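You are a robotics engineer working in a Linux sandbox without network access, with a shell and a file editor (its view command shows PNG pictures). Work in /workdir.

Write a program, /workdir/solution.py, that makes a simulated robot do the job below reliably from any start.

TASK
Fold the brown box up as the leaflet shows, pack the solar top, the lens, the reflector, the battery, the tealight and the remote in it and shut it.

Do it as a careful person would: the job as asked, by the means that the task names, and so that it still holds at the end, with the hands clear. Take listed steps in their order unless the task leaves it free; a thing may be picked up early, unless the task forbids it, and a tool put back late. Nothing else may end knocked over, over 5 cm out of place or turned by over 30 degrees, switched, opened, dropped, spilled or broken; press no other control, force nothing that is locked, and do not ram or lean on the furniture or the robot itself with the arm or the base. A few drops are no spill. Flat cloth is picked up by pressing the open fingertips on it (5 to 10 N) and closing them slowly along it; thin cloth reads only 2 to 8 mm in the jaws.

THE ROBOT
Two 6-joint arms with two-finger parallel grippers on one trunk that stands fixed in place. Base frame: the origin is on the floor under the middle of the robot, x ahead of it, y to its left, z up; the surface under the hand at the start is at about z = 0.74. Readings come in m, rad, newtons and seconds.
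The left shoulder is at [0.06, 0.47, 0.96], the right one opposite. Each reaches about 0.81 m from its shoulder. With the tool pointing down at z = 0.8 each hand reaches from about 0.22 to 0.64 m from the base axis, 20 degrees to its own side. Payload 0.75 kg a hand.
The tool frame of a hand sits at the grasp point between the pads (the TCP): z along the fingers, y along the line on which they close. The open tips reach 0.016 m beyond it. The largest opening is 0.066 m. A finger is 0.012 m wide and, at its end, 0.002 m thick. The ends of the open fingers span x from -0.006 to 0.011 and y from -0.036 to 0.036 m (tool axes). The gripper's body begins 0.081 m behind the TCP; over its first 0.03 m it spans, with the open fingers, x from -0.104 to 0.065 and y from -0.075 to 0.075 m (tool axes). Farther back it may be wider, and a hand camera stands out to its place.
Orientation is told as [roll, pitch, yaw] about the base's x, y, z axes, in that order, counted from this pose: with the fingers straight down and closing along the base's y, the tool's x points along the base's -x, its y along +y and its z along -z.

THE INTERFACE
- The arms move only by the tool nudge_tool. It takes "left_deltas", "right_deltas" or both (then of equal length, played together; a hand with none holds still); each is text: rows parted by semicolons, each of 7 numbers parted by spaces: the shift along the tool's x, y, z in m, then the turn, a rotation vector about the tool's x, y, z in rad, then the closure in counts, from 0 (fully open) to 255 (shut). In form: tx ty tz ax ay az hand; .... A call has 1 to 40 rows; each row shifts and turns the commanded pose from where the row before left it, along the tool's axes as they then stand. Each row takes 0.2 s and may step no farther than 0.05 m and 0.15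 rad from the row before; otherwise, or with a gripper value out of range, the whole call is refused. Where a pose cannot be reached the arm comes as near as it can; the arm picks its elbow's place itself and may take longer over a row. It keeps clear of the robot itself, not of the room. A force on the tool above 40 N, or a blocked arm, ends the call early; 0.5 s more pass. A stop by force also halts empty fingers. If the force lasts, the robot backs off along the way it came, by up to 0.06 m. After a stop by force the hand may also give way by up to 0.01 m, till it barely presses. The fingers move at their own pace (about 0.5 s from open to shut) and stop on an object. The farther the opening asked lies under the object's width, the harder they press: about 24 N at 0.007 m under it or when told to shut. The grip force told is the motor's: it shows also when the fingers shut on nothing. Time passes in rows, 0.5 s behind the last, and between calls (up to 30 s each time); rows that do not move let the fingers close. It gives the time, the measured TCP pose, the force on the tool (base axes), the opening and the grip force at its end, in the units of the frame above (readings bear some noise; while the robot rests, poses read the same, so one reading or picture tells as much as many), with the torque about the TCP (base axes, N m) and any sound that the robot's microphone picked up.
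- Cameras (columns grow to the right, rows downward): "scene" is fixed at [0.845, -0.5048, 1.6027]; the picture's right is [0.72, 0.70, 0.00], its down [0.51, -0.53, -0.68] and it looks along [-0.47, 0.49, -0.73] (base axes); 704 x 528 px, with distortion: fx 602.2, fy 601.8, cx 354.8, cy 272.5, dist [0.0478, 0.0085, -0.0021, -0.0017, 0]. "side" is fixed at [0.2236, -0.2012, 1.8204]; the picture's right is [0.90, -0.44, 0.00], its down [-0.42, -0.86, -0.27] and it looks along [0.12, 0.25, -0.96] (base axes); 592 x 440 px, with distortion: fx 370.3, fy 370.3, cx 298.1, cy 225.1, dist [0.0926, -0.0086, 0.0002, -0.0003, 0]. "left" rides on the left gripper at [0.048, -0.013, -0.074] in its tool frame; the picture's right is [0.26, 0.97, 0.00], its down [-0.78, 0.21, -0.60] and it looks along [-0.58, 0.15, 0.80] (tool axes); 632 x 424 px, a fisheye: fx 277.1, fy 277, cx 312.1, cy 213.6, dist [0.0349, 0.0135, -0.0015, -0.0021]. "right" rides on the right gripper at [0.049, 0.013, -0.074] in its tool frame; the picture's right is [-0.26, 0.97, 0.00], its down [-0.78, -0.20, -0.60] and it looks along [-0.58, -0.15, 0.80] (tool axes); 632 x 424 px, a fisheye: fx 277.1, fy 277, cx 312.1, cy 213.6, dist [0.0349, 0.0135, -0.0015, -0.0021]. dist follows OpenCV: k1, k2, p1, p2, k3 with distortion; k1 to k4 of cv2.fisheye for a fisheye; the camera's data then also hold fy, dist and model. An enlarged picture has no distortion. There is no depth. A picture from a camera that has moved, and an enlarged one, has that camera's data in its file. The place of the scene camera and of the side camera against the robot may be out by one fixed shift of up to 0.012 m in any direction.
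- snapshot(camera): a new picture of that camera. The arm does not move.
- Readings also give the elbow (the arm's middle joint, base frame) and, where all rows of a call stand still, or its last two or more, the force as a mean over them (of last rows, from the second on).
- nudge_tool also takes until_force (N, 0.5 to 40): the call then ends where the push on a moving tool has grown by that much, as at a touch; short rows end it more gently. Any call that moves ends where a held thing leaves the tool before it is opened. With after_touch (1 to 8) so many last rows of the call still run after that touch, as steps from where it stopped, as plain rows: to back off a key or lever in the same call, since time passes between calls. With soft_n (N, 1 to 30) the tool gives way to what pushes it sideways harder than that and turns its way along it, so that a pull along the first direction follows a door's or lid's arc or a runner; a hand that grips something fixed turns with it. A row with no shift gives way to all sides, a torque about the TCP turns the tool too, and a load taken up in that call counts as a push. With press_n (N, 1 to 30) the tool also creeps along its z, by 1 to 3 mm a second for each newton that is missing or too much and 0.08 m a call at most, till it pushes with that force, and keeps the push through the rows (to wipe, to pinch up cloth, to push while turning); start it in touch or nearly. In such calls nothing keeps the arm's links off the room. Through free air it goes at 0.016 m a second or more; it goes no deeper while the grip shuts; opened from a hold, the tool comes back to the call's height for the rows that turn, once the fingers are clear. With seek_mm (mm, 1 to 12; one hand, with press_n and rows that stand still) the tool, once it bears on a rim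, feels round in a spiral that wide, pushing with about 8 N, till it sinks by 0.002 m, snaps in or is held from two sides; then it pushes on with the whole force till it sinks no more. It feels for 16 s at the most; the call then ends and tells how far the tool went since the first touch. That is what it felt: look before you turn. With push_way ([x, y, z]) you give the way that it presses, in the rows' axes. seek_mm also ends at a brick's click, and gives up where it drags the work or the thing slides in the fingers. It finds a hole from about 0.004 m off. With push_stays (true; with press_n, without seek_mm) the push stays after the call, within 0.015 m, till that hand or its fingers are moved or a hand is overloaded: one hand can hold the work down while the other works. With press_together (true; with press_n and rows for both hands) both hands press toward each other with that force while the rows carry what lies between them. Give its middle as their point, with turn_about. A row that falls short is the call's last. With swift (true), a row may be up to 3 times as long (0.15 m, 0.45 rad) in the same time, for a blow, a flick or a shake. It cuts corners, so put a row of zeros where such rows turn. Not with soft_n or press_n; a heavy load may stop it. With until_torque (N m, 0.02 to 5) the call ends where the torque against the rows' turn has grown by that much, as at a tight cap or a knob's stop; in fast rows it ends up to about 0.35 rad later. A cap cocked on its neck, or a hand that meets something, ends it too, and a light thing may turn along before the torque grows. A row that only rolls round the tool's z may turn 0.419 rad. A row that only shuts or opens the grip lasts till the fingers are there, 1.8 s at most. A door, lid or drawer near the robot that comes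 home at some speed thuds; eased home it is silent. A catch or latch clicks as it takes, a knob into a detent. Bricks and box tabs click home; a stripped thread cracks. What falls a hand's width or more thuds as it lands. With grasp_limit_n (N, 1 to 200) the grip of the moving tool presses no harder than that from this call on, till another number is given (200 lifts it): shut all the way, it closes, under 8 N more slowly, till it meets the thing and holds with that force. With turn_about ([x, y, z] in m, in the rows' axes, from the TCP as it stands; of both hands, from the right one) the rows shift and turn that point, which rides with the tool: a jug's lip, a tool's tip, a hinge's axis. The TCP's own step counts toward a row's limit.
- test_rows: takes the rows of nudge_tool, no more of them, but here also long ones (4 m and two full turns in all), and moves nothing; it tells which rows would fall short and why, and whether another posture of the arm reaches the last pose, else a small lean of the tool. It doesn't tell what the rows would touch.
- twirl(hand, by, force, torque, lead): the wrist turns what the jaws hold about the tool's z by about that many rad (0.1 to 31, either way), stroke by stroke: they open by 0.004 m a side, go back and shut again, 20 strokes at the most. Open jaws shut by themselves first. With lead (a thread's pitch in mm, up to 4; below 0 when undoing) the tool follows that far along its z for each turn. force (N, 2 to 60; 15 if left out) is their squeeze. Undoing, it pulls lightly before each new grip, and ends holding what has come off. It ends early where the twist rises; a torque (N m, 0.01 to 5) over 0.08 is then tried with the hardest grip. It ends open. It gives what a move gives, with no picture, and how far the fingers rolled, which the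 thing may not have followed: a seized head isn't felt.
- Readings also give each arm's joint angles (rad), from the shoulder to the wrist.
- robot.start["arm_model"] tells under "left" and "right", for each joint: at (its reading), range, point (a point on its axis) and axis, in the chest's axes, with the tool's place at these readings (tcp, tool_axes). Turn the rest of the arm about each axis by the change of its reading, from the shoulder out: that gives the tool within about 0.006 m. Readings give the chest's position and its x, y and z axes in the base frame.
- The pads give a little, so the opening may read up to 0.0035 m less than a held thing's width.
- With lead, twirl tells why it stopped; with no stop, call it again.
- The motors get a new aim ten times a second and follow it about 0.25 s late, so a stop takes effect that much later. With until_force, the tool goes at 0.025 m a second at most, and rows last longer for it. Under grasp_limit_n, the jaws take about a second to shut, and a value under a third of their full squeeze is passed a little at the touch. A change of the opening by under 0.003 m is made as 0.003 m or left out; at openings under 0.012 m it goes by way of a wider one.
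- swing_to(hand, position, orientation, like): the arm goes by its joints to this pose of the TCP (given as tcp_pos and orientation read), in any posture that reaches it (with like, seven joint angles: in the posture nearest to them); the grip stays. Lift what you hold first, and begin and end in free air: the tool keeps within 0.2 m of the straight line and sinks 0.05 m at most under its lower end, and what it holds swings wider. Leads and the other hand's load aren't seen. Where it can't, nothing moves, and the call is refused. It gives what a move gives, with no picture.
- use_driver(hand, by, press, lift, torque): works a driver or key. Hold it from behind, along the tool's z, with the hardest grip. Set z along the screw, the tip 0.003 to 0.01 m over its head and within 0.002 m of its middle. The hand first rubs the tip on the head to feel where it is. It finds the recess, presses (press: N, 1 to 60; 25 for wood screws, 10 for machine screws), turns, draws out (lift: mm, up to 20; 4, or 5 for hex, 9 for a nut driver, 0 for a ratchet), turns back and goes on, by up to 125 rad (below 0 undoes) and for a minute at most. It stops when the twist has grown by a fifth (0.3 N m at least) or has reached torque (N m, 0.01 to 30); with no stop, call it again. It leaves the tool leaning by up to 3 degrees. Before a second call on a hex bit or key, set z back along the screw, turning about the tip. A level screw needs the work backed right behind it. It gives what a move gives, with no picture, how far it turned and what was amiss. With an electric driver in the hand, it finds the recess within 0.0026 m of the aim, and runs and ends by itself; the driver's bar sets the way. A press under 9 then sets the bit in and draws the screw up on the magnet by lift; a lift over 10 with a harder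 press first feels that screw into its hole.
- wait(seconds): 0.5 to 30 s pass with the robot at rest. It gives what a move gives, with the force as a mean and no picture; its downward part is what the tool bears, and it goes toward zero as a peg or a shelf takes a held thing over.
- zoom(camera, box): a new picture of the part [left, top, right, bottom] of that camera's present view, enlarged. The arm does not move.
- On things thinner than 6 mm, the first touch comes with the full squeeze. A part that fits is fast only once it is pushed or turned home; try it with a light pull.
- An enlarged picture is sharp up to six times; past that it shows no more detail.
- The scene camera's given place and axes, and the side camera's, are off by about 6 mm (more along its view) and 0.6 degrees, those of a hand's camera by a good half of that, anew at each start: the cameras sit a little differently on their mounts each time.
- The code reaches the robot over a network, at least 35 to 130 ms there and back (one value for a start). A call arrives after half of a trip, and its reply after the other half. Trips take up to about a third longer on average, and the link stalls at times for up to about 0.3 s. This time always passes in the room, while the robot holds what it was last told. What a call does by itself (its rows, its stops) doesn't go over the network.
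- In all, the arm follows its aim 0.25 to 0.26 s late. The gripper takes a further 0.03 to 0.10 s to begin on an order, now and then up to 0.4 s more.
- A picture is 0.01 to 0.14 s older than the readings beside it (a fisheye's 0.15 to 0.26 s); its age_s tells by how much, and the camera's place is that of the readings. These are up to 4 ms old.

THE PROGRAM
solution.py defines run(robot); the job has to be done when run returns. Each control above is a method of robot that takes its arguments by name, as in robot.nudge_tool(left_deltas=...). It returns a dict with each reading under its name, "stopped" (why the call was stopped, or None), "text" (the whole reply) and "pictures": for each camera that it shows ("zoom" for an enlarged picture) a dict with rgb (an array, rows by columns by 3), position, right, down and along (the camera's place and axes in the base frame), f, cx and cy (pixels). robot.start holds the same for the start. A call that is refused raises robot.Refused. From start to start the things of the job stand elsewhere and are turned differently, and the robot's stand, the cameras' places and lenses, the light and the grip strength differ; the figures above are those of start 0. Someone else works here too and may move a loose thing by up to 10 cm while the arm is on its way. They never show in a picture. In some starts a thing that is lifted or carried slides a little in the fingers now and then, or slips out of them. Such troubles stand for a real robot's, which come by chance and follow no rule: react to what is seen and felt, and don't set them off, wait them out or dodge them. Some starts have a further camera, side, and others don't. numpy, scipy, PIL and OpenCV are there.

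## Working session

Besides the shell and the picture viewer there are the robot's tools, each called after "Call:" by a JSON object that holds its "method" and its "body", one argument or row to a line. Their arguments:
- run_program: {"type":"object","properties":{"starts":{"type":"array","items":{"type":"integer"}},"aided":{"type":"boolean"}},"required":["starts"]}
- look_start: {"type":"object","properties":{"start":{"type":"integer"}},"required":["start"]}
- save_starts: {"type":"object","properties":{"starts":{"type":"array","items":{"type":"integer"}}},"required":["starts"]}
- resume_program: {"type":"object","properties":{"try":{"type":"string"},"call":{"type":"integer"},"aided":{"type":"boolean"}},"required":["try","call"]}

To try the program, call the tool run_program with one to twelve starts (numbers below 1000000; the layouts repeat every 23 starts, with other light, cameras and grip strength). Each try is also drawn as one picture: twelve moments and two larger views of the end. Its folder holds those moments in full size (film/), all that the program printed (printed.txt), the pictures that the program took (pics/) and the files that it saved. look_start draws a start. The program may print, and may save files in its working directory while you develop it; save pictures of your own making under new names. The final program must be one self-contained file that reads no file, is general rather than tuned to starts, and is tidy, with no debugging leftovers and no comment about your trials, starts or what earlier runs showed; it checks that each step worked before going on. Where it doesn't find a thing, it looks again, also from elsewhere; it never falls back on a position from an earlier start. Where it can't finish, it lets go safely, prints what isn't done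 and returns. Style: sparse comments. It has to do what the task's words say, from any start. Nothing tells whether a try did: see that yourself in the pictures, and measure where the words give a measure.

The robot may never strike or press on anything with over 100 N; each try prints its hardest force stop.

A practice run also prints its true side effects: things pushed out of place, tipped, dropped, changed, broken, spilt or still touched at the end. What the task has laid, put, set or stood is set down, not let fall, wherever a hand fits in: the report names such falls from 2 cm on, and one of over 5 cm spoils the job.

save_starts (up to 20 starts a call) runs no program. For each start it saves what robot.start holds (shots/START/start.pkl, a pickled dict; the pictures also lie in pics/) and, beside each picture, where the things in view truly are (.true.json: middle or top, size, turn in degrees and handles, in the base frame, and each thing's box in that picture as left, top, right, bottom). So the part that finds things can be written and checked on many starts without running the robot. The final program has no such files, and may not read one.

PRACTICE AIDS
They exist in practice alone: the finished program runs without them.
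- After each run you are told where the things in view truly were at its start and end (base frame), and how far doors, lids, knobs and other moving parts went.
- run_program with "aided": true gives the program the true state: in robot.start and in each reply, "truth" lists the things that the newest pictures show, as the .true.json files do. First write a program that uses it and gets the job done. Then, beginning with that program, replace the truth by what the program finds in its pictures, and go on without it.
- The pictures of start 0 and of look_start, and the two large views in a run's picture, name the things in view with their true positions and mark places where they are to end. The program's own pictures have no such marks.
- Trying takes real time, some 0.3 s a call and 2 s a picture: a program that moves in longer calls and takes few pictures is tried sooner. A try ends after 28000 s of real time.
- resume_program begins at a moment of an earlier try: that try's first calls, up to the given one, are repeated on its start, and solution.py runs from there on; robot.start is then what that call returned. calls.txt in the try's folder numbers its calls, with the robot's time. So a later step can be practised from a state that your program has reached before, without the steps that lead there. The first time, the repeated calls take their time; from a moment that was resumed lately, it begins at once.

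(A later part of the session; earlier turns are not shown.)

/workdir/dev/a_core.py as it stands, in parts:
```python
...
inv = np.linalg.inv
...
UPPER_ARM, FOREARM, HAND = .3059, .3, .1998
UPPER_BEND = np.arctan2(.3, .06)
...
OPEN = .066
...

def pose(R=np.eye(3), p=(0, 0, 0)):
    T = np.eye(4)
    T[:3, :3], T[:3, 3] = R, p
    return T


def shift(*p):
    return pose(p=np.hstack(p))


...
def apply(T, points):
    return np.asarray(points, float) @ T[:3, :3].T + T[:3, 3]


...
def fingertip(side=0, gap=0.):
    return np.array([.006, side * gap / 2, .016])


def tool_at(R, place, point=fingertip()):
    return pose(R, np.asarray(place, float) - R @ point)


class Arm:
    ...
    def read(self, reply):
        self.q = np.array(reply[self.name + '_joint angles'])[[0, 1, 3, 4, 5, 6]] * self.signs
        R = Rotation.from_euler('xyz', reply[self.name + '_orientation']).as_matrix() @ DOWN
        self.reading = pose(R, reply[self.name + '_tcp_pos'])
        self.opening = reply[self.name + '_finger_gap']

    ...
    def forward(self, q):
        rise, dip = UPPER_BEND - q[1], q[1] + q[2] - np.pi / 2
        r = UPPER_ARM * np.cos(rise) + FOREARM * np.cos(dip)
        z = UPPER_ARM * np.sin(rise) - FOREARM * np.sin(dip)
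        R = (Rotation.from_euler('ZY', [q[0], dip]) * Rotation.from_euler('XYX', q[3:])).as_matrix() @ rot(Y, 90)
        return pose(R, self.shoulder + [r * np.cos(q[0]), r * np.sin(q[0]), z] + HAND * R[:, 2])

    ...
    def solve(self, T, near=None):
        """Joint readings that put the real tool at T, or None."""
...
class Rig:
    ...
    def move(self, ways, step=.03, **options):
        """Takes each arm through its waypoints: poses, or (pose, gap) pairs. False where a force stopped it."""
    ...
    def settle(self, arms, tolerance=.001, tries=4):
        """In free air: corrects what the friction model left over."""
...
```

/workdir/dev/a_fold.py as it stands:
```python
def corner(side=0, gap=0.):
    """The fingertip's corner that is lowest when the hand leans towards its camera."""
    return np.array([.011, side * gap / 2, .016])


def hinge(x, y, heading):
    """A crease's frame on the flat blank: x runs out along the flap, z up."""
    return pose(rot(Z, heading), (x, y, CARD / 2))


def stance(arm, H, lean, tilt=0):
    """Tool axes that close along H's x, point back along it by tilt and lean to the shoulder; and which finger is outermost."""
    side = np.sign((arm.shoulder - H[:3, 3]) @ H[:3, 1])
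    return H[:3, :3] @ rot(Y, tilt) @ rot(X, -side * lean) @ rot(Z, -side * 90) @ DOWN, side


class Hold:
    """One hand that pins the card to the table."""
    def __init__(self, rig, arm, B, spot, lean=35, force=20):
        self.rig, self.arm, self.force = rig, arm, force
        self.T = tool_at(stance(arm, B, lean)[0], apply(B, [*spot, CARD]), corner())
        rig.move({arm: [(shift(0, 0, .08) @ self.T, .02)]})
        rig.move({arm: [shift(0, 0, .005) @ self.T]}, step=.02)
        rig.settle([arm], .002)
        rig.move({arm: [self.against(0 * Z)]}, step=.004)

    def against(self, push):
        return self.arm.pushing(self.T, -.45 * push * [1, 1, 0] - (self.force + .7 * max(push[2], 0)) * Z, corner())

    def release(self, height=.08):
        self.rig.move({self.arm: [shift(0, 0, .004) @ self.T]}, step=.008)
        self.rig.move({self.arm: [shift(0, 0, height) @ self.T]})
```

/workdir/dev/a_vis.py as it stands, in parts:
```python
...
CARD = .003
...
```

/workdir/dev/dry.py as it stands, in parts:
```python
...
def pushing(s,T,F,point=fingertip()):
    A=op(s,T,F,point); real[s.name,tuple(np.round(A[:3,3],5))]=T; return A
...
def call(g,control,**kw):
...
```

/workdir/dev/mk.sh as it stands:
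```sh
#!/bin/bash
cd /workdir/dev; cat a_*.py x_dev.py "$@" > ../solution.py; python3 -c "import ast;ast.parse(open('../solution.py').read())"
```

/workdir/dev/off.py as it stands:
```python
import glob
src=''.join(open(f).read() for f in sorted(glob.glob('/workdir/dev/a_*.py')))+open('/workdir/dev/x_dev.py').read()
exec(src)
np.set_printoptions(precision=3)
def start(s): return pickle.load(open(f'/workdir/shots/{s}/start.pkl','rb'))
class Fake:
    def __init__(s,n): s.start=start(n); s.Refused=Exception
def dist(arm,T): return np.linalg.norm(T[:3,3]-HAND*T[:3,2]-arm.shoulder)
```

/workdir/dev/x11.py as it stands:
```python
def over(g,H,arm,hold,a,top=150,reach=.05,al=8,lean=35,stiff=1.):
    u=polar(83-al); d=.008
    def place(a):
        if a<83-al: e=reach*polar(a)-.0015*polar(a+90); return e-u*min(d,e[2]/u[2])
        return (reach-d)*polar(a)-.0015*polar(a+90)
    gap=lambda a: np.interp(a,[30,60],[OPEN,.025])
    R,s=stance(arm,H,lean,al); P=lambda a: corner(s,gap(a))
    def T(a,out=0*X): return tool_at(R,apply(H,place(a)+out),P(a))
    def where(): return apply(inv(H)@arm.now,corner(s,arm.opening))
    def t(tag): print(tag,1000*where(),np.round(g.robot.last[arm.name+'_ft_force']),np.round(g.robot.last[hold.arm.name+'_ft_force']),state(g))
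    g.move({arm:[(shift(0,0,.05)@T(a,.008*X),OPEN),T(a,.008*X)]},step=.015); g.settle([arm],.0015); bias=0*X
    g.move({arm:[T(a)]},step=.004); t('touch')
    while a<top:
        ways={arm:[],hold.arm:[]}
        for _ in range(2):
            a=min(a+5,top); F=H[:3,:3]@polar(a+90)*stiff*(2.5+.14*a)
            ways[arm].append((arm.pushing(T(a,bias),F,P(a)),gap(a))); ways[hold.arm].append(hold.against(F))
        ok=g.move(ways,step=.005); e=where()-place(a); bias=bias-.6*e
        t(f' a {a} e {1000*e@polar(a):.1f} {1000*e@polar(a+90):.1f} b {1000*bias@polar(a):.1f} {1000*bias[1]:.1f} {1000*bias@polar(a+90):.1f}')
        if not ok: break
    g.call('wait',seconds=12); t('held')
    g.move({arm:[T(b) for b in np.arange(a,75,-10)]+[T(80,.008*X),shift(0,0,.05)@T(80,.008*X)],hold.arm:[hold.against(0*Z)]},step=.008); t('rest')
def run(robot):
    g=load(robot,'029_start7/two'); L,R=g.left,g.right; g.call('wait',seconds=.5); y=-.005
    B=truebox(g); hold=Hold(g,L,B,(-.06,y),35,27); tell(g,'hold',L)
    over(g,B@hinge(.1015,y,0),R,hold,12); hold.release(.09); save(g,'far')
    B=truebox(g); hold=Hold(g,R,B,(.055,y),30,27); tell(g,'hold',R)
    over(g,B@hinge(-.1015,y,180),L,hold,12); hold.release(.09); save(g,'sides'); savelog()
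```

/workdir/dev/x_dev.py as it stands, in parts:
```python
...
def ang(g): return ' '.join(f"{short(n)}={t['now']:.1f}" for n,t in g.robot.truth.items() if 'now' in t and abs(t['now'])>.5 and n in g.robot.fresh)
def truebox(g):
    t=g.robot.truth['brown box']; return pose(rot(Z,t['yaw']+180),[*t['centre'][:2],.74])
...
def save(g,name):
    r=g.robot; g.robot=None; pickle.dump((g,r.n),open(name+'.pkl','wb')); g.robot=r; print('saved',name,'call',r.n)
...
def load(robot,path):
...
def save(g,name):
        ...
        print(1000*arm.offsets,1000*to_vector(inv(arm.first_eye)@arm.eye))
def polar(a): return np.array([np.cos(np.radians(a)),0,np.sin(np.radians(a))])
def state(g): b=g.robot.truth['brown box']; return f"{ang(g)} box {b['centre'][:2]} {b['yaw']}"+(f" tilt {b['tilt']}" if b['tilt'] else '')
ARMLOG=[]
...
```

Call:
{"method": "resume_program", "body": {
  "try": "029_start7",
  "call": 113,
  "aided": true
}}

```text
start 7: the program ran to its end; ended at 276 s after 47 calls; force stops 1, the hardest at 40 N; side effects: none; picture: runs/030_start7/film.png
truly, at the start (base frame, m): brown box middle [0.462, -0.051, 0.741], turned -179.0 degrees; solar top middle [0.328, 0.237, 0.75], turned 12.0 degrees; brown box inside top [0.462, -0.053, 0.743], turned -179.0 degrees; lens middle [0.311, 0.319, 0.751], turned 13.0 degrees; reflector middle [0.423, 0.219, 0.752], turned 0.0 degrees; battery middle [0.46, 0.361, 0.748], turned 7.0 degrees; tealight middle [0.532, 0.234, 0.753], turned 45.0 degrees; remote middle [0.632, 0.242, 0.748], turned 14.0 degrees; brown box right front ear middle [0.332, 0.079, 0.741], turned to -0.0 degrees (shut 90.0, open 0.0); brown box right side middle [0.335, -0.054, 0.741], turned to 0.0 degrees (shut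 90.0, open 0.0); brown box inner wall middle [0.458, 0.138, 0.741], turned to 0.0 degrees (shut 90.0, open 0.0); brown box wall top middle [0.459, 0.11, 0.741], turned to -0.0 degrees (shut 90.0, open 0.0); brown box front wall middle [0.459, 0.081, 0.741], turned to -0.0 degrees (shut 90.0, open 0.0); brown box right back ear middle [0.337, -0.185, 0.741], turned to 0.0 degrees (shut 90.0, open 0.0); brown box left front ear middle [0.586, 0.084, 0.741], turned to -0.0 degrees (shut 90.0, open 0.0); brown box back wall middle [0.464, -0.184, 0.741], turned to -0.0 degrees (shut 90.0, open 0.0)
truly, at the end (base frame, m): brown box middle [0.397, -0.097, 0.741], turned 178.0 degrees; solar top middle [0.328, 0.237, 0.75], turned 12.0 degrees; brown box inside top [0.397, -0.099, 0.743], turned 178.0 degrees; lens middle [0.311, 0.319, 0.751], turned 13.0 degrees; reflector middle [0.423, 0.219, 0.752], turned 0.0 degrees; battery middle [0.46, 0.361, 0.748], turned 7.0 degrees; tealight middle [0.532, 0.234, 0.753], turned 45.0 degrees; remote middle [0.632, 0.242, 0.748], turned 14.0 degrees; brown box right side middle [0.271, -0.093, 0.747], turned to 13.3 degrees (shut 90.0, open 0.0); brown box left side middle [0.523, -0.102, 0.749], turned to 17.5 degrees (shut 90.0, open 0.0); brown box right back ear middle [0.267, -0.225, 0.748], turned to 0.7 degrees (shut 90.0, open 0.0); brown box right front ear middle [0.275, 0.039, 0.747], turned to 0.1 degrees (shut 90.0, open 0.0); brown box back wall middle [0.393, -0.23, 0.741], turned to 0.0 degrees (shut 90.0, open 0.0); brown box left back ear middle [0.518, -0.233, 0.749], turned to 0.6 degrees (shut 90.0, open 0.0); brown box front wall middle [0.402, 0.035, 0.742], turned to 0.3 degrees (shut 90.0, open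 0.0); brown box left front ear middle [0.527, 0.031, 0.749], turned to 0.0 degrees (shut 90.0, open 0.0)
truly, parts that move: brown box right front ear turns from 90 (shut) to 0 (open) degrees: -0 at the start, -0 to 0.1 on the way, 0.1 at the end; brown box right side turns from 90 (shut) to 0 (open) degrees: 0 at the start, 0 to 38 on the way, 13.3 at the end; brown box inner wall turns from 90 (shut) to 0 (open) degrees: 0 at the start, 0 to 0 on the way, 0 at the end; brown box wall top turns from 90 (shut) to 0 (open) degrees: -0 at the start, -0 to 0.2 on the way, 0.2 at the end; brown box front wall turns from 90 (shut) to 0 (open) degrees: -0 at the start, -0 to 1.4 on the way, 0.3 at the end; brown box right back ear turns from 90 (shut) to 0 (open) degrees: 0 at the start, 0 to 0.8 on the way, 0.7 at the end; brown box left front ear turns from 90 (shut) to 0 (open) degrees: -0 at the start, -0.2 to 0.1 on the way, 0 at the end; brown box back wall turns from 90 (shut) to 0 (open) degrees: -0 at the start, -0 to 12.3 on the way, 0 at the end
, -0.098, 0.741] 178.0 0
touch [47.6  0.4  2.6] [-6. 10.  4.] [-7. -5. 35.] Fside=17.6 Nside=13.6 Fbear=0.6 Nbear=0.7 box [0.397, -0.098] 178.0
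 a 22 e 1.9 -0.0 b -1.1 -2.0 0.0 [46.6  3.3 10.3] [ -2.  -2. -11.] [-4. -2. 34.] Fside=17.6 Nside=18.1 Fbear=0.6 Nbear=0.7 box [0.397, -0.098] 178.0
 a 32 e -6.2 14.0 b 2.6 -3.0 -8.2 [28.4  1.6 26.1] [ 2. -4. -6.] [-3. -2. 34.] Fside=17.5 Nside=13.4 Fbear=0.6 Nbear=0.7 box [0.397, -0.098] 178.0
 a 42 e -3.5 7.6 b 3.2 -2.7 -13.1 [28.4 -0.4 27.9] [ 2. -5. -8.] [ 1.  0. 33.] Fside=17.5 Nside=13.4 Fbear=0.6 Nbear=0.7 box [0.397, -0.098] 178.0
 a 52 e -3.3 9.3 b 2.9 -2.3 -19.0 [20.5 -0.6 33.9] [  6. -14.  -8.] [ 8.  5. 32.] Fside=17.5 Nside=13.4 Fbear=0.6 Nbear=0.7 box [0.397, -0.098] 178.0
 a 62 e -1.9 6.4 b 0.7 -2.4 -23.1 [16.1  0.2 37. ] [ 2. -4. -8.] [ 4.  1. 31.] Fside=17.5 Nside=13.4 Fbear=0.6 Nbear=0.7 box [0.397, -0.098] 178.0
 a 72 e -0.5 4.3 b -3.1 -2.5 -25.5 [10.5  0.  40.2] [-4.  6.  3.] [11.  6. 22.] Fside=17.5 Nside=13.4 Fbear=0.6 Nbear=0.7 box [0.397, -0.098] 178.0
 a 82 e 0.2 6.5 b -7.5 -1.1 -28.5 [ 0.9 -2.2 42.5] [-6. 10.  3.] [11.  6. 19.] Fside=17.5 Nside=13.4 Fbear=0.6 Nbear=0.7 box [0.397, -0.098] 178.0
 a 92 e -1.7 5.2 b -11.4 1.2 -29.9 [-5.2 -3.9 40.2] [-6. 10.  4.] [ 1. -1. 18.] Fside=17.5 Nside=13.4 Fbear=0.6 Nbear=0.7 box [0.396, -0.099] 178.0
 a 102 e -5.8 3.7 b -12.9 4.3 -29.6 [-9.6 -5.2 34.9] [-6. 10.  4.] [12.  6. 22.] Fside=17.5 Nside=13.4 Fbear=0.6 Nbear=0.7 box [0.396, -0.099] 178.0
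 a 112 e -8.5 3.4 b -12.7 7.8 -29.0 [-14.3  -5.8  30.4] [-7. 11.  3.] [ 6.  2. 21.] Fside=17.5 Nside=13.4 Fbear=0.6 Nbear=0.7 box [0.396, -0.099] 178.0
 a 122 e -12.1 4.0 b -10.3 12.1 -28.7 [-17.9  -7.2  24. ] [-6. 12.  4.] [12.  5. 20.] Fside=17.5 Nside=13.4 Fbear=0.6 Nbear=0.7 box [0.395, -0.099] 178.0
 a 132 e -13.2 4.7 b -7.2 16.3 -29.3 [-21.6  -7.   19.2] [-7. 12.  4.] [ 9.  3. 22.] Fside=17.5 Nside=13.4 Fbear=0.6 Nbear=0.7 box [0.395, -0.099] 178.0
 a 142 e -15.7 6.6 b -2.7 20.0 -31.6 [-23.8  -6.2  12.2] [-7. 13.  4.] [ 0. -1. 21.] Fside=17.5 Nside=13.4 Fbear=0.6 Nbear=0.7 box [0.395, -0.099] 178.0
 a 150 e -14.9 7.3 b 1.9 23.5 -35.2 [-26.3  -5.8   8.6] [-7. 12.  3.] [-4. -5. 23.] Fside=17.5 Nside=13.4 Fbear=0.6 Nbear=0.7 box [0.395, -0.099] 178.0
held [-27.1  -5.3   7.6] [-3.  6.  3.] [-2. -5. 23.] Fside=17.5 Nside=13.3 Fbear=0.6 Nbear=0.7 box [0.395, -0.099] 178.0
rest [17.7 -0.5 87.6] [ 2. -4. -7.] [-6. -6. 24.] Fside=17.5 Nside=13.3 Fbear=0.6 Nbear=0.7 box [0.396, -0.098] 178.0
saved sides call 160
```

```bash
cd /workdir; head -11 runs/030_start7/printed.txt; cat > dev/an_k.py <<'EOF'
from off import *
import sys
g=Rig(Fake(7)); log=pickle.load(open(f'/workdir/runs/{sys.argv[1]}/armlog.pkl','rb'))
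for a in g.arms:
    D=[];Tq=[]
    for n,sent,q,reading,F,M,way in log:
        if n!=a.name: continue
        qc=a.solve(sent,q)
        if qc is None: continue
        T=a.forward(q); J=np.array([np.r_[a.forward(q+e*1e-5)[:3,3]-T[:3,3],Rotation.from_matrix(a.forward(q+e*1e-5)[:3,:3]@T[:3,:3].T).as_rotvec()] for e in np.eye(6)])/1e-5
        up,fo=UPPER_ARM*np.cos(UPPER_BEND-q[1]),FOREARM*np.sin(q[1]+q[2])
        D.append(qc-q+np.array([0,.004+.045*up+.025*fo,.025*fo,0,0,0])); Tq.append(-J@np.r_[F,M])
    D=np.array(D);Tq=np.array(Tq)
    for j in range(6):
        A=np.c_[D[:,j],np.ones(len(D))]; c=np.linalg.lstsq(A,Tq[:,j],rcond=None)[0]; print(a.name,j,c,'range',np.ptp(D[:,j]).round(3),'res',(A@c-Tq[:,j]).std().round(3))
EOF
cd dev; python3 an_k.py 030_start7
```

```text
hold l tip [-64.3  -7.9   4.2] off [ 14.6 -28.5  53.7] F [ 1. -0. 30.] gap 20 | Fside=13.4 Nside=13.7 Fbear=0.8 Nbear=0.8 fwall=0.7 | box [0.402, -0.095, 0.741] 179.0 0
touch [47.8 -1.3 -2.8] [20.  8. -8.] [ 1. -0. 31.] Fside=14.4 Nside=13.7 Fbear=0.7 Nbear=0.8 fwall=0.7 box [0.402, -0.095] 179.0
 a 22 e 1.2 1.2 b -0.7 0.2 -0.7 [45.5 -0.4 11.2] [ 19.   9. -10.] [-4.  3. 35.] Fside=24.9 Nside=13.7 Fbear=0.7 Nbear=0.8 fwall=0.7 box [0.402, -0.095] 179.0
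 a 32 e 1.5 1.2 b -1.8 0.6 -1.3 [41.8 -0.6 19.3] [22. 10. -9.] [-4.  7. 39.] Fside=34.4 Nside=13.7 Fbear=0.7 Nbear=0.8 fwall=0.7 box [0.402, -0.095] 179.0
stopped: stopped in row 2 (left hand): the force on the tool passed its limit at 40 N (the readings are from after the stop); the commanded pose is now the measured one
 a 42 e 2.4 -4.5 b -3.4 3.7 1.8 [40.9 -5.1 22.9] [ 9.  3. -0.] [-3.  4.  2.] Fside=30.7 Nside=13.6 Fbear=0.7 Nbear=0.7 fwall=0.6 box [0.4, -0.098] 178.0 tilt 1
held [39.6 -5.4 21.8] [ 2.  0. -0.] [-2.  1.  1.] Fside=25.3 Nside=13.6 Fbear=0.7 Nbear=0.7 fwall=0.6 box [0.397, -0.099] 178.0 tilt 2
rest [25.6  6.6 94.7] [ 2.  1. -7.] [-3.  3. 26.] Fside=17.6 Nside=13.6 Nbear=0.7 box [0.397, -0.098] 178.0
saved far call 131
hold r tip [49.7 -4.2  2.5] off [16.5 14.4 35.3] F [-7. -4. 35.] gap 20 | Fside=17.6 Nside=13.6 Fbear=0.6 Nbear=0.7 | box [0.397, -0.098, 0.741] 178.0 0
touch [47.6  0.4  2.6] [-6. 10.  4.] [-7. -5. 35.] Fside=17.6 Nside=13.6 Fbear=0.6 Nbear=0.7 box [0.397, -0.098] 178.0
left 0 [98.495  0.243] range 0.019 res 0.609
left 1 [220.456  -3.815] range 0.108 res 3.441
left 2 [246.473  -0.444] range 0.061 res 2.496
left 3 [27.647  0.245] range 0.066 res 0.426
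left 4 [73.79  -0.569] range 0.036 res 0.973
left 5 [-2.834  0.034] range 0.046 res 0.092
right 0 [78.463  0.866] range 0.048 res 0.762
right 1 [198.887  -0.697] range 0.109 res 1.909
right 2 [207.904   1.318] range 0.065 res 1.73
right 3 [67.609  0.037] range 0.037 res 0.254
right 4 [97.006  0.286] range 0.054 res 1.316
right 5 [8.028 0.044] range 0.037 res 0.095
```

```bash
cd /workdir/dev; cat >> an_k.py <<'EOF'
    from scipy.optimize import least_squares as ls
    for j in range(6):
        f=ls(lambda c:c[0]*D[:,j]+c[1]-Tq[:,j],[100,0],loss='cauchy',f_scale=.2); print('  robust',j,f.x,np.median(abs(f.fun)).round(3))
    if a.name=='left': print(np.c_[1000*D[:,[0,1,2]],Tq[:,[0,1,2]]][::2].round(1))
EOF
python3 an_k.py 030_start7 | grep -v range
```

```text
  robust 0 [96.477  0.028] 0.435
  robust 1 [144.63   -3.463] 0.737
  robust 2 [78.564 -1.365] 0.876
  robust 3 [43.509  0.229] 0.335
  robust 4 [97.864 -0.461] 0.436
  robust 5 [-2.173  0.029] 0.072
[[ -4.  -10.4  -9.1  -0.2  -3.3  -1.7]
 [  0.9  18.5 -17.    1.1   0.1  -2.6]
 [  2.7  13.8  -5.   -0.1   2.3   1.9]
 [ -5.5 -10.2   2.1  -1.   -0.8   2.4]
 [ -1.6  85.2  30.7  -0.4  19.2  11.1]
 [ -1.6  85.2  30.7  -0.6  19.7  11.3]
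 [  8.7  94.2  35.7   0.5  23.2  11.3]
 [  2.7  22.3   9.2   0.6   0.4  -0.1]
 [ -1.   -6.1  -1.2   0.5  -3.9  -1.5]
 [ -3.3   3.5 -11.6  -0.6  -3.8  -1.5]
 [ -3.3   5.5  -9.6  -1.1  -3.5  -1.2]
 [ -3.3   7.5  -7.6  -0.   -2.3  -0.4]
 [ -0.6  28.   12.3   0.1   2.5   1.7]
 [  0.9  20.2   4.    0.7  -1.   -2.2]
 [  2.8  30.8  -2.    1.    0.9  -2.2]
 [ -0.8  -3.2  -1.3   0.1  -3.7  -1.3]
 [ -2.2  -3.    9.2  -0.7  -3.    1.7]
 [  4.7  21.5  -2.6   1.1   0.5  -1.5]
 [  0.9  30.5  -2.5   1.3   1.1  -2. ]
 [  0.1  29.5  -0.3   1.4   0.2  -2.8]
 [  0.5  32.   -6.3   1.    0.7  -2.6]
 [  0.1  29.8  -0.4   1.   -0.3  -3.1]
 [ -3.4  -2.1  -0.   -0.5  -3.9  -1.3]
 [ -2.4  -0.1   1.   -0.6  -3.3  -0.7]]
  robust 0 [91.327  1.048] 0.38
  robust 1 [197.548   0.365] 0.783
  robust 2 [189.693   1.341] 1.175
  robust 3 [65.166 -0.013] 0.112
  robust 4 [150.966  -0.157] 0.432
  robust 5 [7.756 0.041] 0.077
```

```bash
cd /workdir/dev; sed -i 's/JOINT_STIFFNESS = .*/JOINT_STIFFNESS = np.array([110., 265., 230., 60., 80., 15.])/' a_core.py
python3 - <<'EOF'
s=open('x11.py').read()
s=s.replace("F=H[:3,:3]@polar(a+90)*stiff*(2.5+.14*a)","way=polar(max(a+90,160)); F=H[:3,:3]@way*stiff*(2.5+.135*a)/(way@polar(a+90))")
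s=s.replace(",35,27)",",35,21)").replace(",30,27)",",30,21)").replace("(.055,y)","(.07,y)").replace("(-.06,y)","(-.07,y)")
s=s.replace("if not ok: break","if not ok or e@polar(a+90)>.009: break")
s=s.replace("print(tag,1000*where(),","print(tag,").replace("state(g))\n    g.move({arm:[(shift","' '.join(w for w in state(g).split() if 'ear' not in w))\n    g.move({arm:[(shift")
open('x11.py','w').write(s)
EOF
sed -i 's/(self.force + .7 \* max(push\[2\], 0))/self.force/' a_fold.py; python3 dry.py x11.py .402,-.096,-1 && ./mk.sh x11.py
```

```text
far 24 calls: hands=0.036 l.bodyz=0.046 l.fingerz=0.008 l.joint=0.215 l.leaflet=0.233 l.q4=0.420 l.reach=0.069 l.xmin=0.216 r.bodyz=0.049 r.fingerz=0.007 r.joint=0.183 r.leaflet=0.028 r.q4=0.877 r.reach=0.052 r.xmin=0.388
sides 23 calls: hands=0.030 l.bodyz=0.046 l.fingerz=0.007 l.joint=0.279 l.leaflet=0.246 l.q4=0.224 l.reach=0.069 l.xmin=0.188 r.bodyz=0.054 r.fingerz=0.009 r.joint=0.336 r.leaflet=0.098 r.q4=0.708 r.reach=0.108 r.xmin=0.395
```

Call:
{"method": "resume_program", "body": {
  "try": "029_start7",
  "call": 113,
  "aided": true
}}

```text
start 7: the program ran to its end; ended at 270 s after 45 calls; force stops 0; side effects: none; picture: runs/031_start7/film.png
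truly, at the start (base frame, m): brown box middle [0.462, -0.051, 0.741], turned -179.0 degrees; solar top middle [0.328, 0.237, 0.75], turned 12.0 degrees; brown box inside top [0.462, -0.053, 0.743], turned -179.0 degrees; lens middle [0.311, 0.319, 0.751], turned 13.0 degrees; reflector middle [0.423, 0.219, 0.752], turned 0.0 degrees; battery middle [0.46, 0.361, 0.748], turned 7.0 degrees; tealight middle [0.532, 0.234, 0.753], turned 45.0 degrees; remote middle [0.632, 0.242, 0.748], turned 14.0 degrees; brown box right front ear middle [0.332, 0.079, 0.741], turned to -0.0 degrees (shut 90.0, open 0.0); brown box right side middle [0.335, -0.054, 0.741], turned to 0.0 degrees (shut 90.0, open 0.0); brown box inner wall middle [0.458, 0.138, 0.741], turned to 0.0 degrees (shut 90.0, open 0.0); brown box wall top middle [0.459, 0.11, 0.741], turned to -0.0 degrees (shut 90.0, open 0.0); brown box front wall middle [0.459, 0.081, 0.741], turned to -0.0 degrees (shut 90.0, open 0.0); brown box right back ear middle [0.337, -0.185, 0.741], turned to 0.0 degrees (shut 90.0, open 0.0); brown box left front ear middle [0.586, 0.084, 0.741], turned to -0.0 degrees (shut 90.0, open 0.0); brown box back wall middle [0.464, -0.184, 0.741], turned to -0.0 degrees (shut 90.0, open 0.0)
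truly, at the end (base frame, m): brown box middle [0.404, -0.097, 0.741], turned 179.0 degrees; solar top middle [0.328, 0.237, 0.75], turned 12.0 degrees; brown box inside top [0.404, -0.098, 0.743], turned 179.0 degrees; lens middle [0.311, 0.319, 0.751], turned 13.0 degrees; reflector middle [0.423, 0.219, 0.752], turned 0.0 degrees; battery middle [0.46, 0.361, 0.748], turned 7.0 degrees; tealight middle [0.532, 0.234, 0.753], turned 45.0 degrees; remote middle [0.632, 0.242, 0.748], turned 14.0 degrees; brown box right side middle [0.285, -0.095, 0.761], turned to 48.1 degrees (shut 90.0, open 0.0); brown box left side middle [0.514, -0.098, 0.766], turned to 69.2 degrees (shut 90.0, open 0.0); brown box right back ear middle [0.284, -0.227, 0.761], turned to 0.7 degrees (shut 90.0, open 0.0); brown box left back ear middle [0.513, -0.23, 0.765], turned to 0.7 degrees (shut 90.0, open 0.0); brown box right front ear middle [0.287, 0.037, 0.761], turned to 0.1 degrees (shut 90.0, open 0.0); brown box left front ear middle [0.516, 0.035, 0.765], turned to 0.1 degrees (shut 90.0, open 0.0); brown box back wall middle [0.402, -0.229, 0.742], turned to 0.0 degrees (shut 90.0, open 0.0); brown box front wall middle [0.405, 0.036, 0.742], turned to 0.7 degrees (shut 90.0, open 0.0)
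truly, parts that move: brown box right front ear turns from 90 (shut) to 0 (open) degrees: -0 at the start, -0 to 0.1 on the way, 0.1 at the end; brown box right side turns from 90 (shut) to 0 (open) degrees: 0 at the start, 0 to 84.5 on the way, 48.1 at the end; brown box inner wall turns from 90 (shut) to 0 (open) degrees: 0 at the start, 0 to 0 on the way, 0 at the end; brown box wall top turns from 90 (shut) to 0 (open) degrees: -0 at the start, -0 to -0 on the way, -0 at the end; brown box front wall turns from 90 (shut) to 0 (open) degrees: -0 at the start, -0 to 0.7 on the way, 0.7 at the end; brown box right back ear turns from 90 (shut) to 0 (open) degrees: 0 at the start, 0 to 0.8 on the way, 0.7 at the end; brown box left front ear turns from 90 (shut) to 0 (open) degrees: -0 at the start, -0 to 0.1 on the way, 0.1 at the end; brown box back wall turns from 90 (shut) to 0 (open) degrees: -0 at the start, -0 to 0.1 on the way, 0 at the end
8 Nbear=0.8 fwall=0.7 | box [0.402, -0.095, 0.741] 179.0 0
touch [19.  9. -8.] [-2.  4. 27.] Fside=13.4 Nside=13.7 fwall=0.7 box [0.402, -0.095] 179.0
 a 22 e -1.9 -0.1 b 1.1 1.1 0.0 [21.  8. -8.] [-10.  14.  23.] Fside=28.5 Nside=13.7 fwall=0.7 box [0.402, -0.095] 179.0
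 a 32 e -3.0 -3.4 b 3.0 3.0 1.9 [21.  7. -8.] [-4.  3. 22.] Fside=34.1 Nside=13.7 fwall=0.7 box [0.402, -0.096] 179.0
 a 42 e -3.4 -2.5 b 5.3 4.4 2.8 [ 6. -1. -9.] [-5.  4. 19.] Fside=44.1 Nside=13.6 fwall=0.7 box [0.402, -0.096] 179.0
 a 52 e -3.5 -0.5 b 7.8 5.7 2.2 [  6.  -1. -10.] [-9. 12. 20.] Fside=55.0 Nside=13.6 fwall=0.7 box [0.402, -0.096] 179.0
 a 62 e -1.1 2.5 b 8.7 4.3 -0.7 [ 18.   4. -10.] [-3.  0. 18.] Fside=66.3 Nside=13.6 fwall=0.7 box [0.402, -0.096] 179.0
 a 72 e -1.8 3.1 b 9.5 3.1 -4.1 [21.  6. -7.] [-8.  7. 18.] Fside=77.4 Nside=13.6 fwall=0.7 box [0.402, -0.096] 179.0
 a 82 e -1.9 4.1 b 9.8 1.6 -8.2 [20.  7. -8.] [-6.  4. 19.] Fside=87.5 Nside=13.6 fwall=0.7 box [0.402, -0.096] 179.0
 a 92 e -1.7 6.2 b 9.3 0.2 -13.5 [20.  5. -4.] [-10.  10.  19.] Fside=100.6 Nside=13.6 fwall=0.7 box [0.402, -0.096] 179.0
 a 102 e -2.5 10.8 b 8.3 -1.4 -21.3 [19.  5. -4.] [-8.  5. 20.] Fside=115.7 Nside=13.6 fwall=0.7 box [0.402, -0.096] 179.0
held [12.  3. -3.] [-6.  4. 17.] Fside=118.0 Nside=13.6 fwall=0.7 box [0.403, -0.096] 179.0
rest [ 0.  1. -7.] [-0.  2. 24.] Fside=69.3 Nside=13.6 fwall=0.7 box [0.403, -0.096] 179.0
saved far call 138
hold r tip [65.6 -3.3  2.5] off [12.6 11.4 29.1] F [-7. -4. 24.] gap 19 | Fside=69.3 Nside=13.6 Fbear=0.7 Nbear=0.7 fwall=0.7 | box [0.402, -0.096, 0.741] 179.0 0
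touch [-7.  9.  4.] [-6. -4. 25.] Fside=69.3 Nside=13.6 fwall=0.7 box [0.402, -0.096] 179.0
 a 22 e -0.9 -1.8 b 0.6 -1.7 1.1 [ -3.  -4. -11.] [ 8.  3. 22.] Fside=69.3 Nside=19.3 fwall=0.7 box [0.403, -0.096] 179.0
 a 32 e 0.4 -0.5 b 0.5 -2.4 1.3 [ -3.  -7. -10.] [ 7.  1. 22.] Fside=69.3 Nside=29.4 fwall=0.7 box [0.403, -0.096] 179.0
 a 42 e 0.5 -1.4 b 0.4 -2.7 2.0 [  2. -16. -11.] [ 7.  1. 23.] Fside=69.2 Nside=37.2 fwall=0.7 box [0.403, -0.097] 179.0
 a 52 e 0.9 -2.6 b 0.2 -3.0 3.5 [ -3.  -9. -12.] [-2. -3. 22.] Fside=69.2 Nside=45.3 fwall=0.7 box [0.404, -0.097] 179.0
 a 62 e -0.1 14.4 b 0.9 -3.3 -5.2 [ -3.  -2. -10.] [ 2. -2. 20.] Fside=69.2 Nside=75.4 fwall=0.7 box [0.404, -0.097] 179.0
held [-0. -7. -8.] [ 2. -0. 22.] Fside=69.2 Nside=84.5 fwall=0.7 box [0.403, -0.097] 179.0
rest [ 1. -2. -8.] [-6. -4. 13.] Fside=69.2 Nside=48.1 fwall=0.7 box [0.404, -0.097] 179.0
saved sides call 158
```

```bash
cd /workdir/dev
cat >> a_fold.py <<'EOF'


def fold_over(rig, arm, H, hold, start, top, reach=.05, lean=35, tilt=8):
    """Pushes a flap that stands a little off the table over to the angle top, and keeps it there for the crease to set."""
    face, depth = polar(83 - tilt), .008
    R, side = stance(arm, H, lean, tilt)

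    def place(angle):
        edge = reach * polar(angle) - CARD / 2 * polar(angle + 90)
        return edge - (face * min(depth, edge[2] / face[2]) if angle < 83 - tilt else depth * polar(angle))

    def gap(angle):
        return np.interp(angle, [30, 60], [OPEN, .025])

    def tool(angle, off=0 * X):
        return tool_at(R, apply(H, place(angle) + off), corner(side, gap(angle)))

    rig.move({arm: [(shift(0, 0, .05) @ tool(start, .008 * X), gap(start)), tool(start, .008 * X)]}, step=.015)
    rig.settle([arm], .0015)
    rig.move({arm: [tool(start)]}, step=.004)
    bias, angle = 0 * X, start
    for goal in [*np.arange(start + 10, top - 3, 10), top, top, top]:
        ways = {arm: [], hold.arm: []}
        for angle in (angle + goal) / 2, goal:
            way = polar(max(angle + 90, 160))
            force = H[:3, :3] @ way * min(2.5 + .135 * angle, 7) / (way @ polar(angle + 90))
            ways[arm].append((arm.pushing(tool(angle, bias), force, corner(side, gap(angle))), gap(angle)))
            ways[hold.arm].append(hold.against(force))
        if not rig.move(ways, step=.005):
            break
        if goal == top:
            rig.call('wait', seconds=4)
        miss = apply(inv(H) @ arm.now, corner(side, arm.opening)) - place(angle)
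        bias = bias - .6 * miss
        note(rig, f' a {angle} e {1000*miss@polar(angle):.1f} {1000*miss@polar(angle+90):.1f} b {1000*bias@polar(angle):.1f} {1000*bias@polar(angle+90):.1f}', 'side')
    back = [tool(a) for a in np.arange(angle, .5 * top, -10)] + [tool(.5 * top, .008 * X)]
    rig.move({arm: back + [shift(0, 0, .05) @ back[-1]], hold.arm: [hold.against(0 * Z)]}, step=.008)


def fold_ear(rig, arm, B, sx, sy, hold, top=150, start=0):
    """Swings an ear of an upright side inwards with the shut fingers."""
    pivot, height, depth = np.array([sx * .1015, sy * .103, 0]), .047, .016
    near = apply(B, pivot) - arm.shoulder
    lean = np.clip(np.degrees(np.arcsin(np.clip((np.hypot(*near[:2]) - .5) / .2, 0, 1))), 15, 35)
    R = stance(arm, B, lean)[0]
    tip = np.array([[x, y, .016] for x in (.001, .011) for y in (-.002, .002)]) - fingertip()
    root = np.array([[x, y, -.049] for x in (-.027, .029) for y in (-.027, .027)]) - fingertip()
    tip, root = tip @ R.T @ B[:3, :3], root @ R.T @ B[:3, :3]
    hull = np.vstack([tip, tip + (root - tip) * ((depth - tip[:, 2:]) / (root - tip)[:, 2:])])

    def push(angle):
        return np.array([-sx * np.cos(np.radians(angle)), -sy * np.sin(np.radians(angle)), 0])

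    def place(angle, clear=0):
        along = np.array([-sx * np.sin(np.radians(angle)), sy * np.cos(np.radians(angle)), 0])
        touch = hull[np.argmax(hull @ push(angle))]
        return pivot + (.042 - touch @ along) * along - (touch @ push(angle) + CARD / 2 + clear) * push(angle) + (height - depth) * Z

    def tool(angle, clear=0, off=0 * X):
        return tool_at(R, apply(B, place(angle, clear) + off))

    rig.move({arm: [(shift(0, 0, .05) @ tool(start, .012), 0), tool(start, .012)]}, step=.015)
    rig.settle([arm], .002)
    bias, angle = 0 * X, start
    for goal in [*np.arange(start + 30, top - 5, 30), top, top, top]:
        angles = np.linspace(angle, goal, 4)[1:]
        rig.move({arm: [arm.pushing(tool(a, 0, bias), B[:3, :3] @ push(a) * min(a / 20, 2)) for a in angles]}, step=.006)
        angle = goal
        if goal == top:
            rig.call('wait', seconds=3)
        miss = apply(inv(B), arm.tip()) - place(angle)
        bias = bias - .6 * miss
        note(rig, f' a {angle} e {1000*miss}', 'ear|side')
    back = [tool(a) for a in np.arange(angle, 80, -10)] + [tool(80, .004)]
    rig.move({arm: back + [shift(0, 0, .05) @ back[-1]]}, step=.01)
EOF
python3 - <<'EOF'
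s=open('x_dev.py').read()
s=s.replace("def polar(a): return np.array([np.cos(np.radians(a)),0,np.sin(np.radians(a))])\n","")
s+='''import re
def note(g,text,only=''):
    b=g.robot.truth['brown box']
    print(text,*[w for w in ang(g).split() if re.search(only,w) and abs(float(w.split('=')[1]))>1],b['centre'][:2],b['yaw'],*(['tilt',b['tilt']] if b['tilt'] else []))
'''
open('x_dev.py','w').write(s)
s=open('a_core.py').read()
s=s.replace("def pose(R","def polar(degrees):\n    return np.array([np.cos(np.radians(degrees)), 0, np.sin(np.radians(degrees))])\n\n\ndef pose(R",1)
open('a_core.py','w').write(s)
s=open('a_fold.py').read()
s=s.replace("@ self.T, .02)","@ self.T, .012)")
open('a_fold.py','w').write(s)
EOF
cat > x12.py <<'EOF'
def run(robot):
    g=load(robot,'029_start7/two'); L,R=g.left,g.right; g.call('wait',seconds=.5); y=-.005
    B=truebox(g); hold=Hold(g,L,B,(-.07,y),35,20)
    fold_over(g,R,B@hinge(.1015,y,0),hold,12,150); hold.release(.09); note(g,'far'); save(g,'far')
    B=truebox(g); hold=Hold(g,R,B,(.06,y-.01),30,20)
    fold_over(g,L,B@hinge(-.1015,y,180),hold,12,150); hold.release(.09); note(g,'near'); save(g,'sides')
    B=truebox(g); hold=Hold(g,R,B,(0,-.05),30,15)
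    fold_ear(g,L,truebox(g),-1,1,hold); note(g,'ear'); fold_ear(g,L,truebox(g),1,1,hold); note(g,'ear'); hold.release(.09); save(g,'fears')
    g.move({R:[shift(0,-.1,0)@R.goal]})
    B=truebox(g); hold=Hold(g,L,B,(0,.04),30,15)
    fold_ear(g,R,truebox(g),-1,-1,hold); note(g,'ear'); fold_ear(g,R,truebox(g),1,-1,hold); note(g,'ear'); hold.release(.09); save(g,'ears')
EOF
python3 dry.py x12.py .402,-.096,-1 && ./mk.sh x12.py
```

```text
far 28 calls: hands=0.036 l.bodyz=0.046 l.fingerz=0.008 l.joint=0.217 l.leaflet=0.233 l.q4=0.420 l.reach=0.069 l.xmin=0.216 r.bodyz=0.049 r.fingerz=0.007 r.joint=0.183 r.leaflet=0.028 r.q4=0.858 r.reach=0.052 r.xmin=0.388
sides 27 calls: hands=0.027 l.bodyz=0.046 l.fingerz=0.007 l.joint=0.308 l.leaflet=0.246 l.q4=0.224 l.reach=0.069 l.xmin=0.188 r.bodyz=0.054 r.fingerz=0.009 r.joint=0.378 r.leaflet=0.108 r.q4=0.679 r.reach=0.122 r.xmin=0.385
fears 29 calls: hands=0.015 l.bodyz=0.071 l.fingerz=0.033 l.joint=0.154 l.leaflet=0.048 l.q4=0.417 l.reach=0.024 l.xmin=0.204 r.bodyz=0.054 r.fingerz=0.009 r.joint=0.551 r.leaflet=0.169 r.q4=0.545 r.reach=0.190 r.xmin=0.324
ears 30 calls: hands=0.008 l.bodyz=0.054 l.fingerz=0.009 l.joint=0.194 l.leaflet=0.165 l.q4=0.647 l.reach=0.050 l.xmin=0.327 r.bodyz=0.103 r.fingerz=0.037 r.joint=0.447 r.leaflet=0.068 r.q4=0.421 r.reach=0.101 r.xmin=0.199
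```

```bash
cd /workdir/dev; sed -i 's/(0,-.05),30,15/(0,-.08),30,15/; s/(0,.04),30,15/(0,.08),30,15/' x12.py; python3 dry.py x12.py .402,-.096,-1 2>&1 | cut -c1-40 && ./mk.sh x12.py
```

```text
far 28 calls: hands=0.036 l.bodyz=0.046 
sides 27 calls: hands=0.027 l.bodyz=0.04
fears 29 calls: hands=0.033 l.bodyz=0.07
ears 30 calls: hands=0.033 l.bodyz=0.054
```

Call:
{"method": "resume_program", "body": {
  "try": "029_start7",
  "call": 113,
  "aided": true
}}

```text
start 7: the program crashed; ended at 326 s after 80 calls; force stops 1, the hardest at 40 N; side effects: spares box is still touched; picture: runs/032_start7/film.png
truly, at the start (base frame, m): brown box middle [0.462, -0.051, 0.741], turned -179.0 degrees; solar top middle [0.328, 0.237, 0.75], turned 12.0 degrees; brown box inside top [0.462, -0.053, 0.743], turned -179.0 degrees; lens middle [0.311, 0.319, 0.751], turned 13.0 degrees; reflector middle [0.423, 0.219, 0.752], turned 0.0 degrees; battery middle [0.46, 0.361, 0.748], turned 7.0 degrees; tealight middle [0.532, 0.234, 0.753], turned 45.0 degrees; remote middle [0.632, 0.242, 0.748], turned 14.0 degrees; brown box right front ear middle [0.332, 0.079, 0.741], turned to -0.0 degrees (shut 90.0, open 0.0); brown box right side middle [0.335, -0.054, 0.741], turned to 0.0 degrees (shut 90.0, open 0.0); brown box inner wall middle [0.458, 0.138, 0.741], turned to 0.0 degrees (shut 90.0, open 0.0); brown box wall top middle [0.459, 0.11, 0.741], turned to -0.0 degrees (shut 90.0, open 0.0); brown box front wall middle [0.459, 0.081, 0.741], turned to -0.0 degrees (shut 90.0, open 0.0); brown box right back ear middle [0.337, -0.185, 0.741], turned to 0.0 degrees (shut 90.0, open 0.0); brown box left front ear middle [0.586, 0.084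, 0.741], turned to -0.0 degrees (shut 90.0, open 0.0); brown box back wall middle [0.464, -0.184, 0.741], turned to -0.0 degrees (shut 90.0, open 0.0)
truly, at the end (base frame, m): brown box middle [0.446, -0.134, 0.742], turned 168.0 degrees; solar top middle [0.328, 0.237, 0.75], turned 12.0 degrees; brown box inside top [0.446, -0.135, 0.743], turned 168.0 degrees; lens middle [0.311, 0.319, 0.751], turned 13.0 degrees; reflector middle [0.423, 0.219, 0.752], turned 0.0 degrees; battery middle [0.46, 0.361, 0.748], turned 7.0 degrees; tealight middle [0.532, 0.234, 0.753], turned 45.0 degrees; remote middle [0.632, 0.242, 0.748], turned 14.0 degrees; brown box back wall middle [0.418, -0.263, 0.741], turned to 0.0 degrees (shut 90.0, open 0.0); brown box right front ear middle [0.378, 0.016, 0.767], turned to 10.9 degrees (shut 90.0, open 0.0); brown box right back ear middle [0.315, -0.24, 0.767], turned to -3.8 degrees (shut 90.0, open 0.0); brown box right side middle [0.345, -0.112, 0.767], turned to 84.4 degrees (shut 90.0, open 0.0); brown box left side middle [0.548, -0.156, 0.767], turned to 85.6 degrees (shut 90.0, open 0.0); brown box left back ear middle [0.524, -0.285, 0.767], turned to -8.9 degrees (shut 90.0, open 0.0); brown box front wall middle [0.474, -0.004, 0.742], turned to -0.0 degrees (shut 90.0, open 0.0); brown box wall top middle [0.481, 0.024, 0.742], turned to 0.6 degrees (shut 90.0, open 0.0)
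truly, parts that move: brown box right front ear turns from 90 (shut) to 0 (open) degrees: -0 at the start, -15.5 to 25 on the way, 10.9 at the end; brown box right side turns from 90 (shut) to 0 (open) degrees: 0 at the start, 0 to 141.9 on the way, 84.4 at the end; brown box inner wall turns from 90 (shut) to 0 (open) degrees: 0 at the start, 0 to 2.2 on the way, 1.9 at the end; brown box wall top turns from 90 (shut) to 0 (open) degrees: -0 at the start, -0 to 5.4 on the way, 0.6 at the end; brown box front wall turns from 90 (shut) to 0 (open) degrees: -0 at the start, -9.5 to 0.7 on the way, -0 at the end; brown box right back ear turns from 90 (shut) to 0 (open) degrees: 0 at the start, -15.4 to 0.8 on the way, -3.8 at the end; brown box left front ear turns from 90 (shut) to 0 (open) degrees: -0 at the start, -22.7 to 0.1 on the way, -8.9 at the end; brown box back wall turns from 90 (shut) to 0 (open) degrees: -0 at the start, -0 to 2 on the way, 0 at the end
7 2.0 Fside=85.7 Nside=104.8 [0.405, -0.098] 179.0
 a 122 e -0.2 1.4 b -6.2 2.3 Fside=85.7 Nside=117.9 [0.405, -0.098] 179.0
 a 132 e -1.9 3.5 b -4.6 1.3 Fside=85.7 Nside=130.9 [0.405, -0.098] 179.0
 a 142 e -0.4 -0.2 b -4.0 2.2 Fside=85.7 Nside=136.6 [0.405, -0.098] 179.0
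 a 150 e -2.5 -1.7 b -2.2 3.7 Fside=85.7 Nside=141.5 [0.405, -0.098] 179.0
 a 150 e -2.7 -1.3 b -0.6 4.5 Fside=85.7 Nside=141.9 [0.405, -0.098] 179.0
 a 150 e -3.4 -1.8 b 1.5 5.6 Fside=85.7 Nside=141.4 [0.405, -0.098] 179.0
near Fside=85.7 Nside=84.3 Fbear=-8.9 Nbear=-3.8 Ffear=-8.9 Nfear=-4.0 [0.405, -0.097] 179.0
saved sides call 176
 a 30 e [-0.2  0.6 -0.7] Nside=94.9 Fbear=-8.9 Nbear=-3.8 Nfear=23.8 [0.405, -0.097] 179.0
 a 60 e [-2.2  0.9  0.4] Nside=109.8 Fbear=-8.9 Nbear=-3.8 Nfear=24.8 [0.41, -0.1] 178.0 tilt 2
 a 90 e [-7.5  1.5 -1.4] Nside=112.5 Fbear=-8.9 Nbear=-3.8 Nfear=25.0 [0.423, -0.109] 173.0 tilt 2
 a 120 e [10.4 14.3 -1.3] Nside=113.1 Fbear=-8.9 Nbear=-3.8 Nfear=22.6 [0.432, -0.116] 170.0 tilt 2
stopped: stopped in row 3 (left hand): the force on the tool passed its limit at 40 N (the readings are from after the stop); the commanded pose is now the measured one
 a 150 e [25.8 29.1 -1.3] Fside=85.6 Nside=95.3 Fbear=-8.9 Nbear=-3.8 Nfear=11.3 [0.443, -0.124] 168.0
 a 150 e [-19.3 -38.1  17.1] Fside=85.6 Nside=84.4 Fbear=-8.9 Nbear=-3.8 Nfear=10.9 [0.446, -0.134] 168.0
 a 150 e [ -6.9 -12.4   2.1] Fside=85.6 Nside=84.4 Fbear=-8.9 Nbear=-3.8 Nfear=10.9 [0.446, -0.134] 168.0
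ear Fside=85.6 Nside=84.4 Fbear=-8.9 Nbear=-3.8 Nfear=10.9 [0.446, -0.134] 168.0
Traceback (most recent call last):
  File "solution.py", line 539, in run
    fold_ear(g,L,truebox(g),-1,1,hold); note(g,'ear'); fold_ear(g,L,truebox(g),1,1,hold); note(g,'ear'); hold.release(.09); save(g,'fears')
                                                       ~~~~~~~~^^^^^^^^^^^^^^^^^^^^^^^^^
  File "solution.py", line 328, in fold_ear
    rig.move({arm: [(shift(0, 0, .05) @ tool(start, .012), 0), tool(start, .012)]}, step=.015)
    ~~~~~~~~^^^^^^^^^^^^^^^^^^^^^^^^^^^^^^^^^^^^^^^^^^^^^^^^^^^^^^^^^^^^^^^^^^^^^^^^^^^^^^^^^^
  File "solution.py", line 193, in move
    raise Trouble(f'the {arm.name} hand cannot reach {np.round(T[:3, 3], 3)}')
<run_path>.Trouble: the left hand cannot reach [ 0.6 -0.   0.8]
```

```bash
cd /workdir; head -30 runs/032_start7/printed.txt | cut -c1-110; ls runs/032_start7/film
```

```text
 a 22 e -1.7 -1.5 b 1.0 0.9 Fside=27.0 Nside=13.7 [0.402, -0.096] 179.0
 a 32 e -2.4 -3.5 b 2.6 2.8 Fside=33.9 Nside=13.7 [0.402, -0.096] 179.0
 a 42 e -1.7 -2.5 b 4.1 3.9 Fside=42.7 Nside=13.7 [0.402, -0.096] 179.0
 a 52 e -2.5 -2.3 b 6.2 4.5 Fside=51.8 Nside=13.7 [0.402, -0.097] 179.0
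 a 62 e -0.4 -1.4 b 7.1 4.2 Fside=60.6 Nside=13.6 [0.402, -0.097] 179.0 tilt 1
 a 72 e -0.9 -0.8 b 8.3 3.3 Fside=71.7 Nside=13.6 [0.402, -0.097] 179.0 tilt 1
 a 82 e -0.9 -0.1 b 9.3 1.9 Fside=81.3 Nside=13.6 [0.402, -0.097] 179.0 tilt 1
 a 92 e -2.1 -0.2 b 10.7 0.3 Fside=90.4 Nside=13.6 [0.402, -0.097] 179.0
 a 102 e -1.4 -0.8 b 11.5 -1.0 Fside=100.3 Nside=13.6 [0.402, -0.097] 179.0
 a 112 e 0.4 1.0 b 10.9 -3.6 Fside=112.2 Nside=13.6 [0.402, -0.097] 179.0
 a 122 e 0.5 0.5 b 9.8 -5.8 Fside=121.1 Nside=13.6 [0.402, -0.097] 179.0
 a 132 e 1.2 0.1 b 7.9 -7.4 Fside=130.1 Nside=13.6 [0.402, -0.097] 179.0
 a 142 e 1.8 -3.8 b 5.4 -6.4 Fside=134.9 Nside=13.6 [0.402, -0.097] 179.0
 a 150 e -0.3 -5.5 b 4.6 -3.8 Fside=139.9 Nside=13.6 [0.402, -0.097] 179.0
 a 150 e 0.4 -3.3 b 4.4 -1.8 Fside=142.8 Nside=13.6 [0.402, -0.096] 179.0
 a 150 e 0.7 -1.9 b 4.0 -0.7 Fside=144.4 Nside=13.6 [0.402, -0.096] 179.0
far Fside=85.8 Nside=13.6 Fbear=-9.0 Ffear=-9.0 [0.402, -0.097] 179.0
saved far call 143
 a 22 e 0.5 -0.4 b -0.3 0.2 Fside=85.8 Nside=19.6 [0.402, -0.097] 179.0
 a 32 e 0.9 0.8 b -0.8 -0.2 Fside=85.8 Nside=29.9 [0.402, -0.097] 179.0
 a 42 e 1.7 -3.8 b -1.8 2.3 Fside=85.8 Nside=34.5 [0.403, -0.097] 179.0
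 a 52 e 2.0 -4.5 b -2.6 5.3 Fside=85.7 Nside=39.8 [0.404, -0.098] 179.0
 a 62 e 2.2 1.9 b -3.0 4.5 Fside=85.7 Nside=58.5 [0.405, -0.098] 179.0
 a 72 e 2.7 4.9 b -3.7 2.0 Fside=85.7 Nside=72.9 [0.405, -0.098] 179.0
 a 82 e 2.3 1.9 b -4.7 1.5 Fside=85.7 Nside=78.8 [0.405, -0.098] 179.0
 a 92 e 2.7 3.5 b -6.0 0.2 Fside=85.7 Nside=91.2 [0.405, -0.098] 179.0
 a 102 e 2.2 1.4 b -7.2 0.3 Fside=85.7 Nside=97.0 [0.405, -0.098] 179.0
 a 112 e -0.4 -0.7 b -6.7 2.0 Fside=85.7 Nside=104.8 [0.405, -0.098] 179.0
 a 122 e -0.2 1.4 b -6.2 2.3 Fside=85.7 Nside=117.9 [0.405, -0.098] 179.0
 a 132 e -1.9 3.5 b -4.6 1.3 Fside=85.7 Nside=130.9 [0.405, -0.098] 179.0
00_186s.png
01_197s.png
02_208s.png
03_220s.png
04_234s.png
05_247s.png
06_260s.png
07_276s.png
08_291s.png
09_307s.png
10_323s.png
11_326s.png
```

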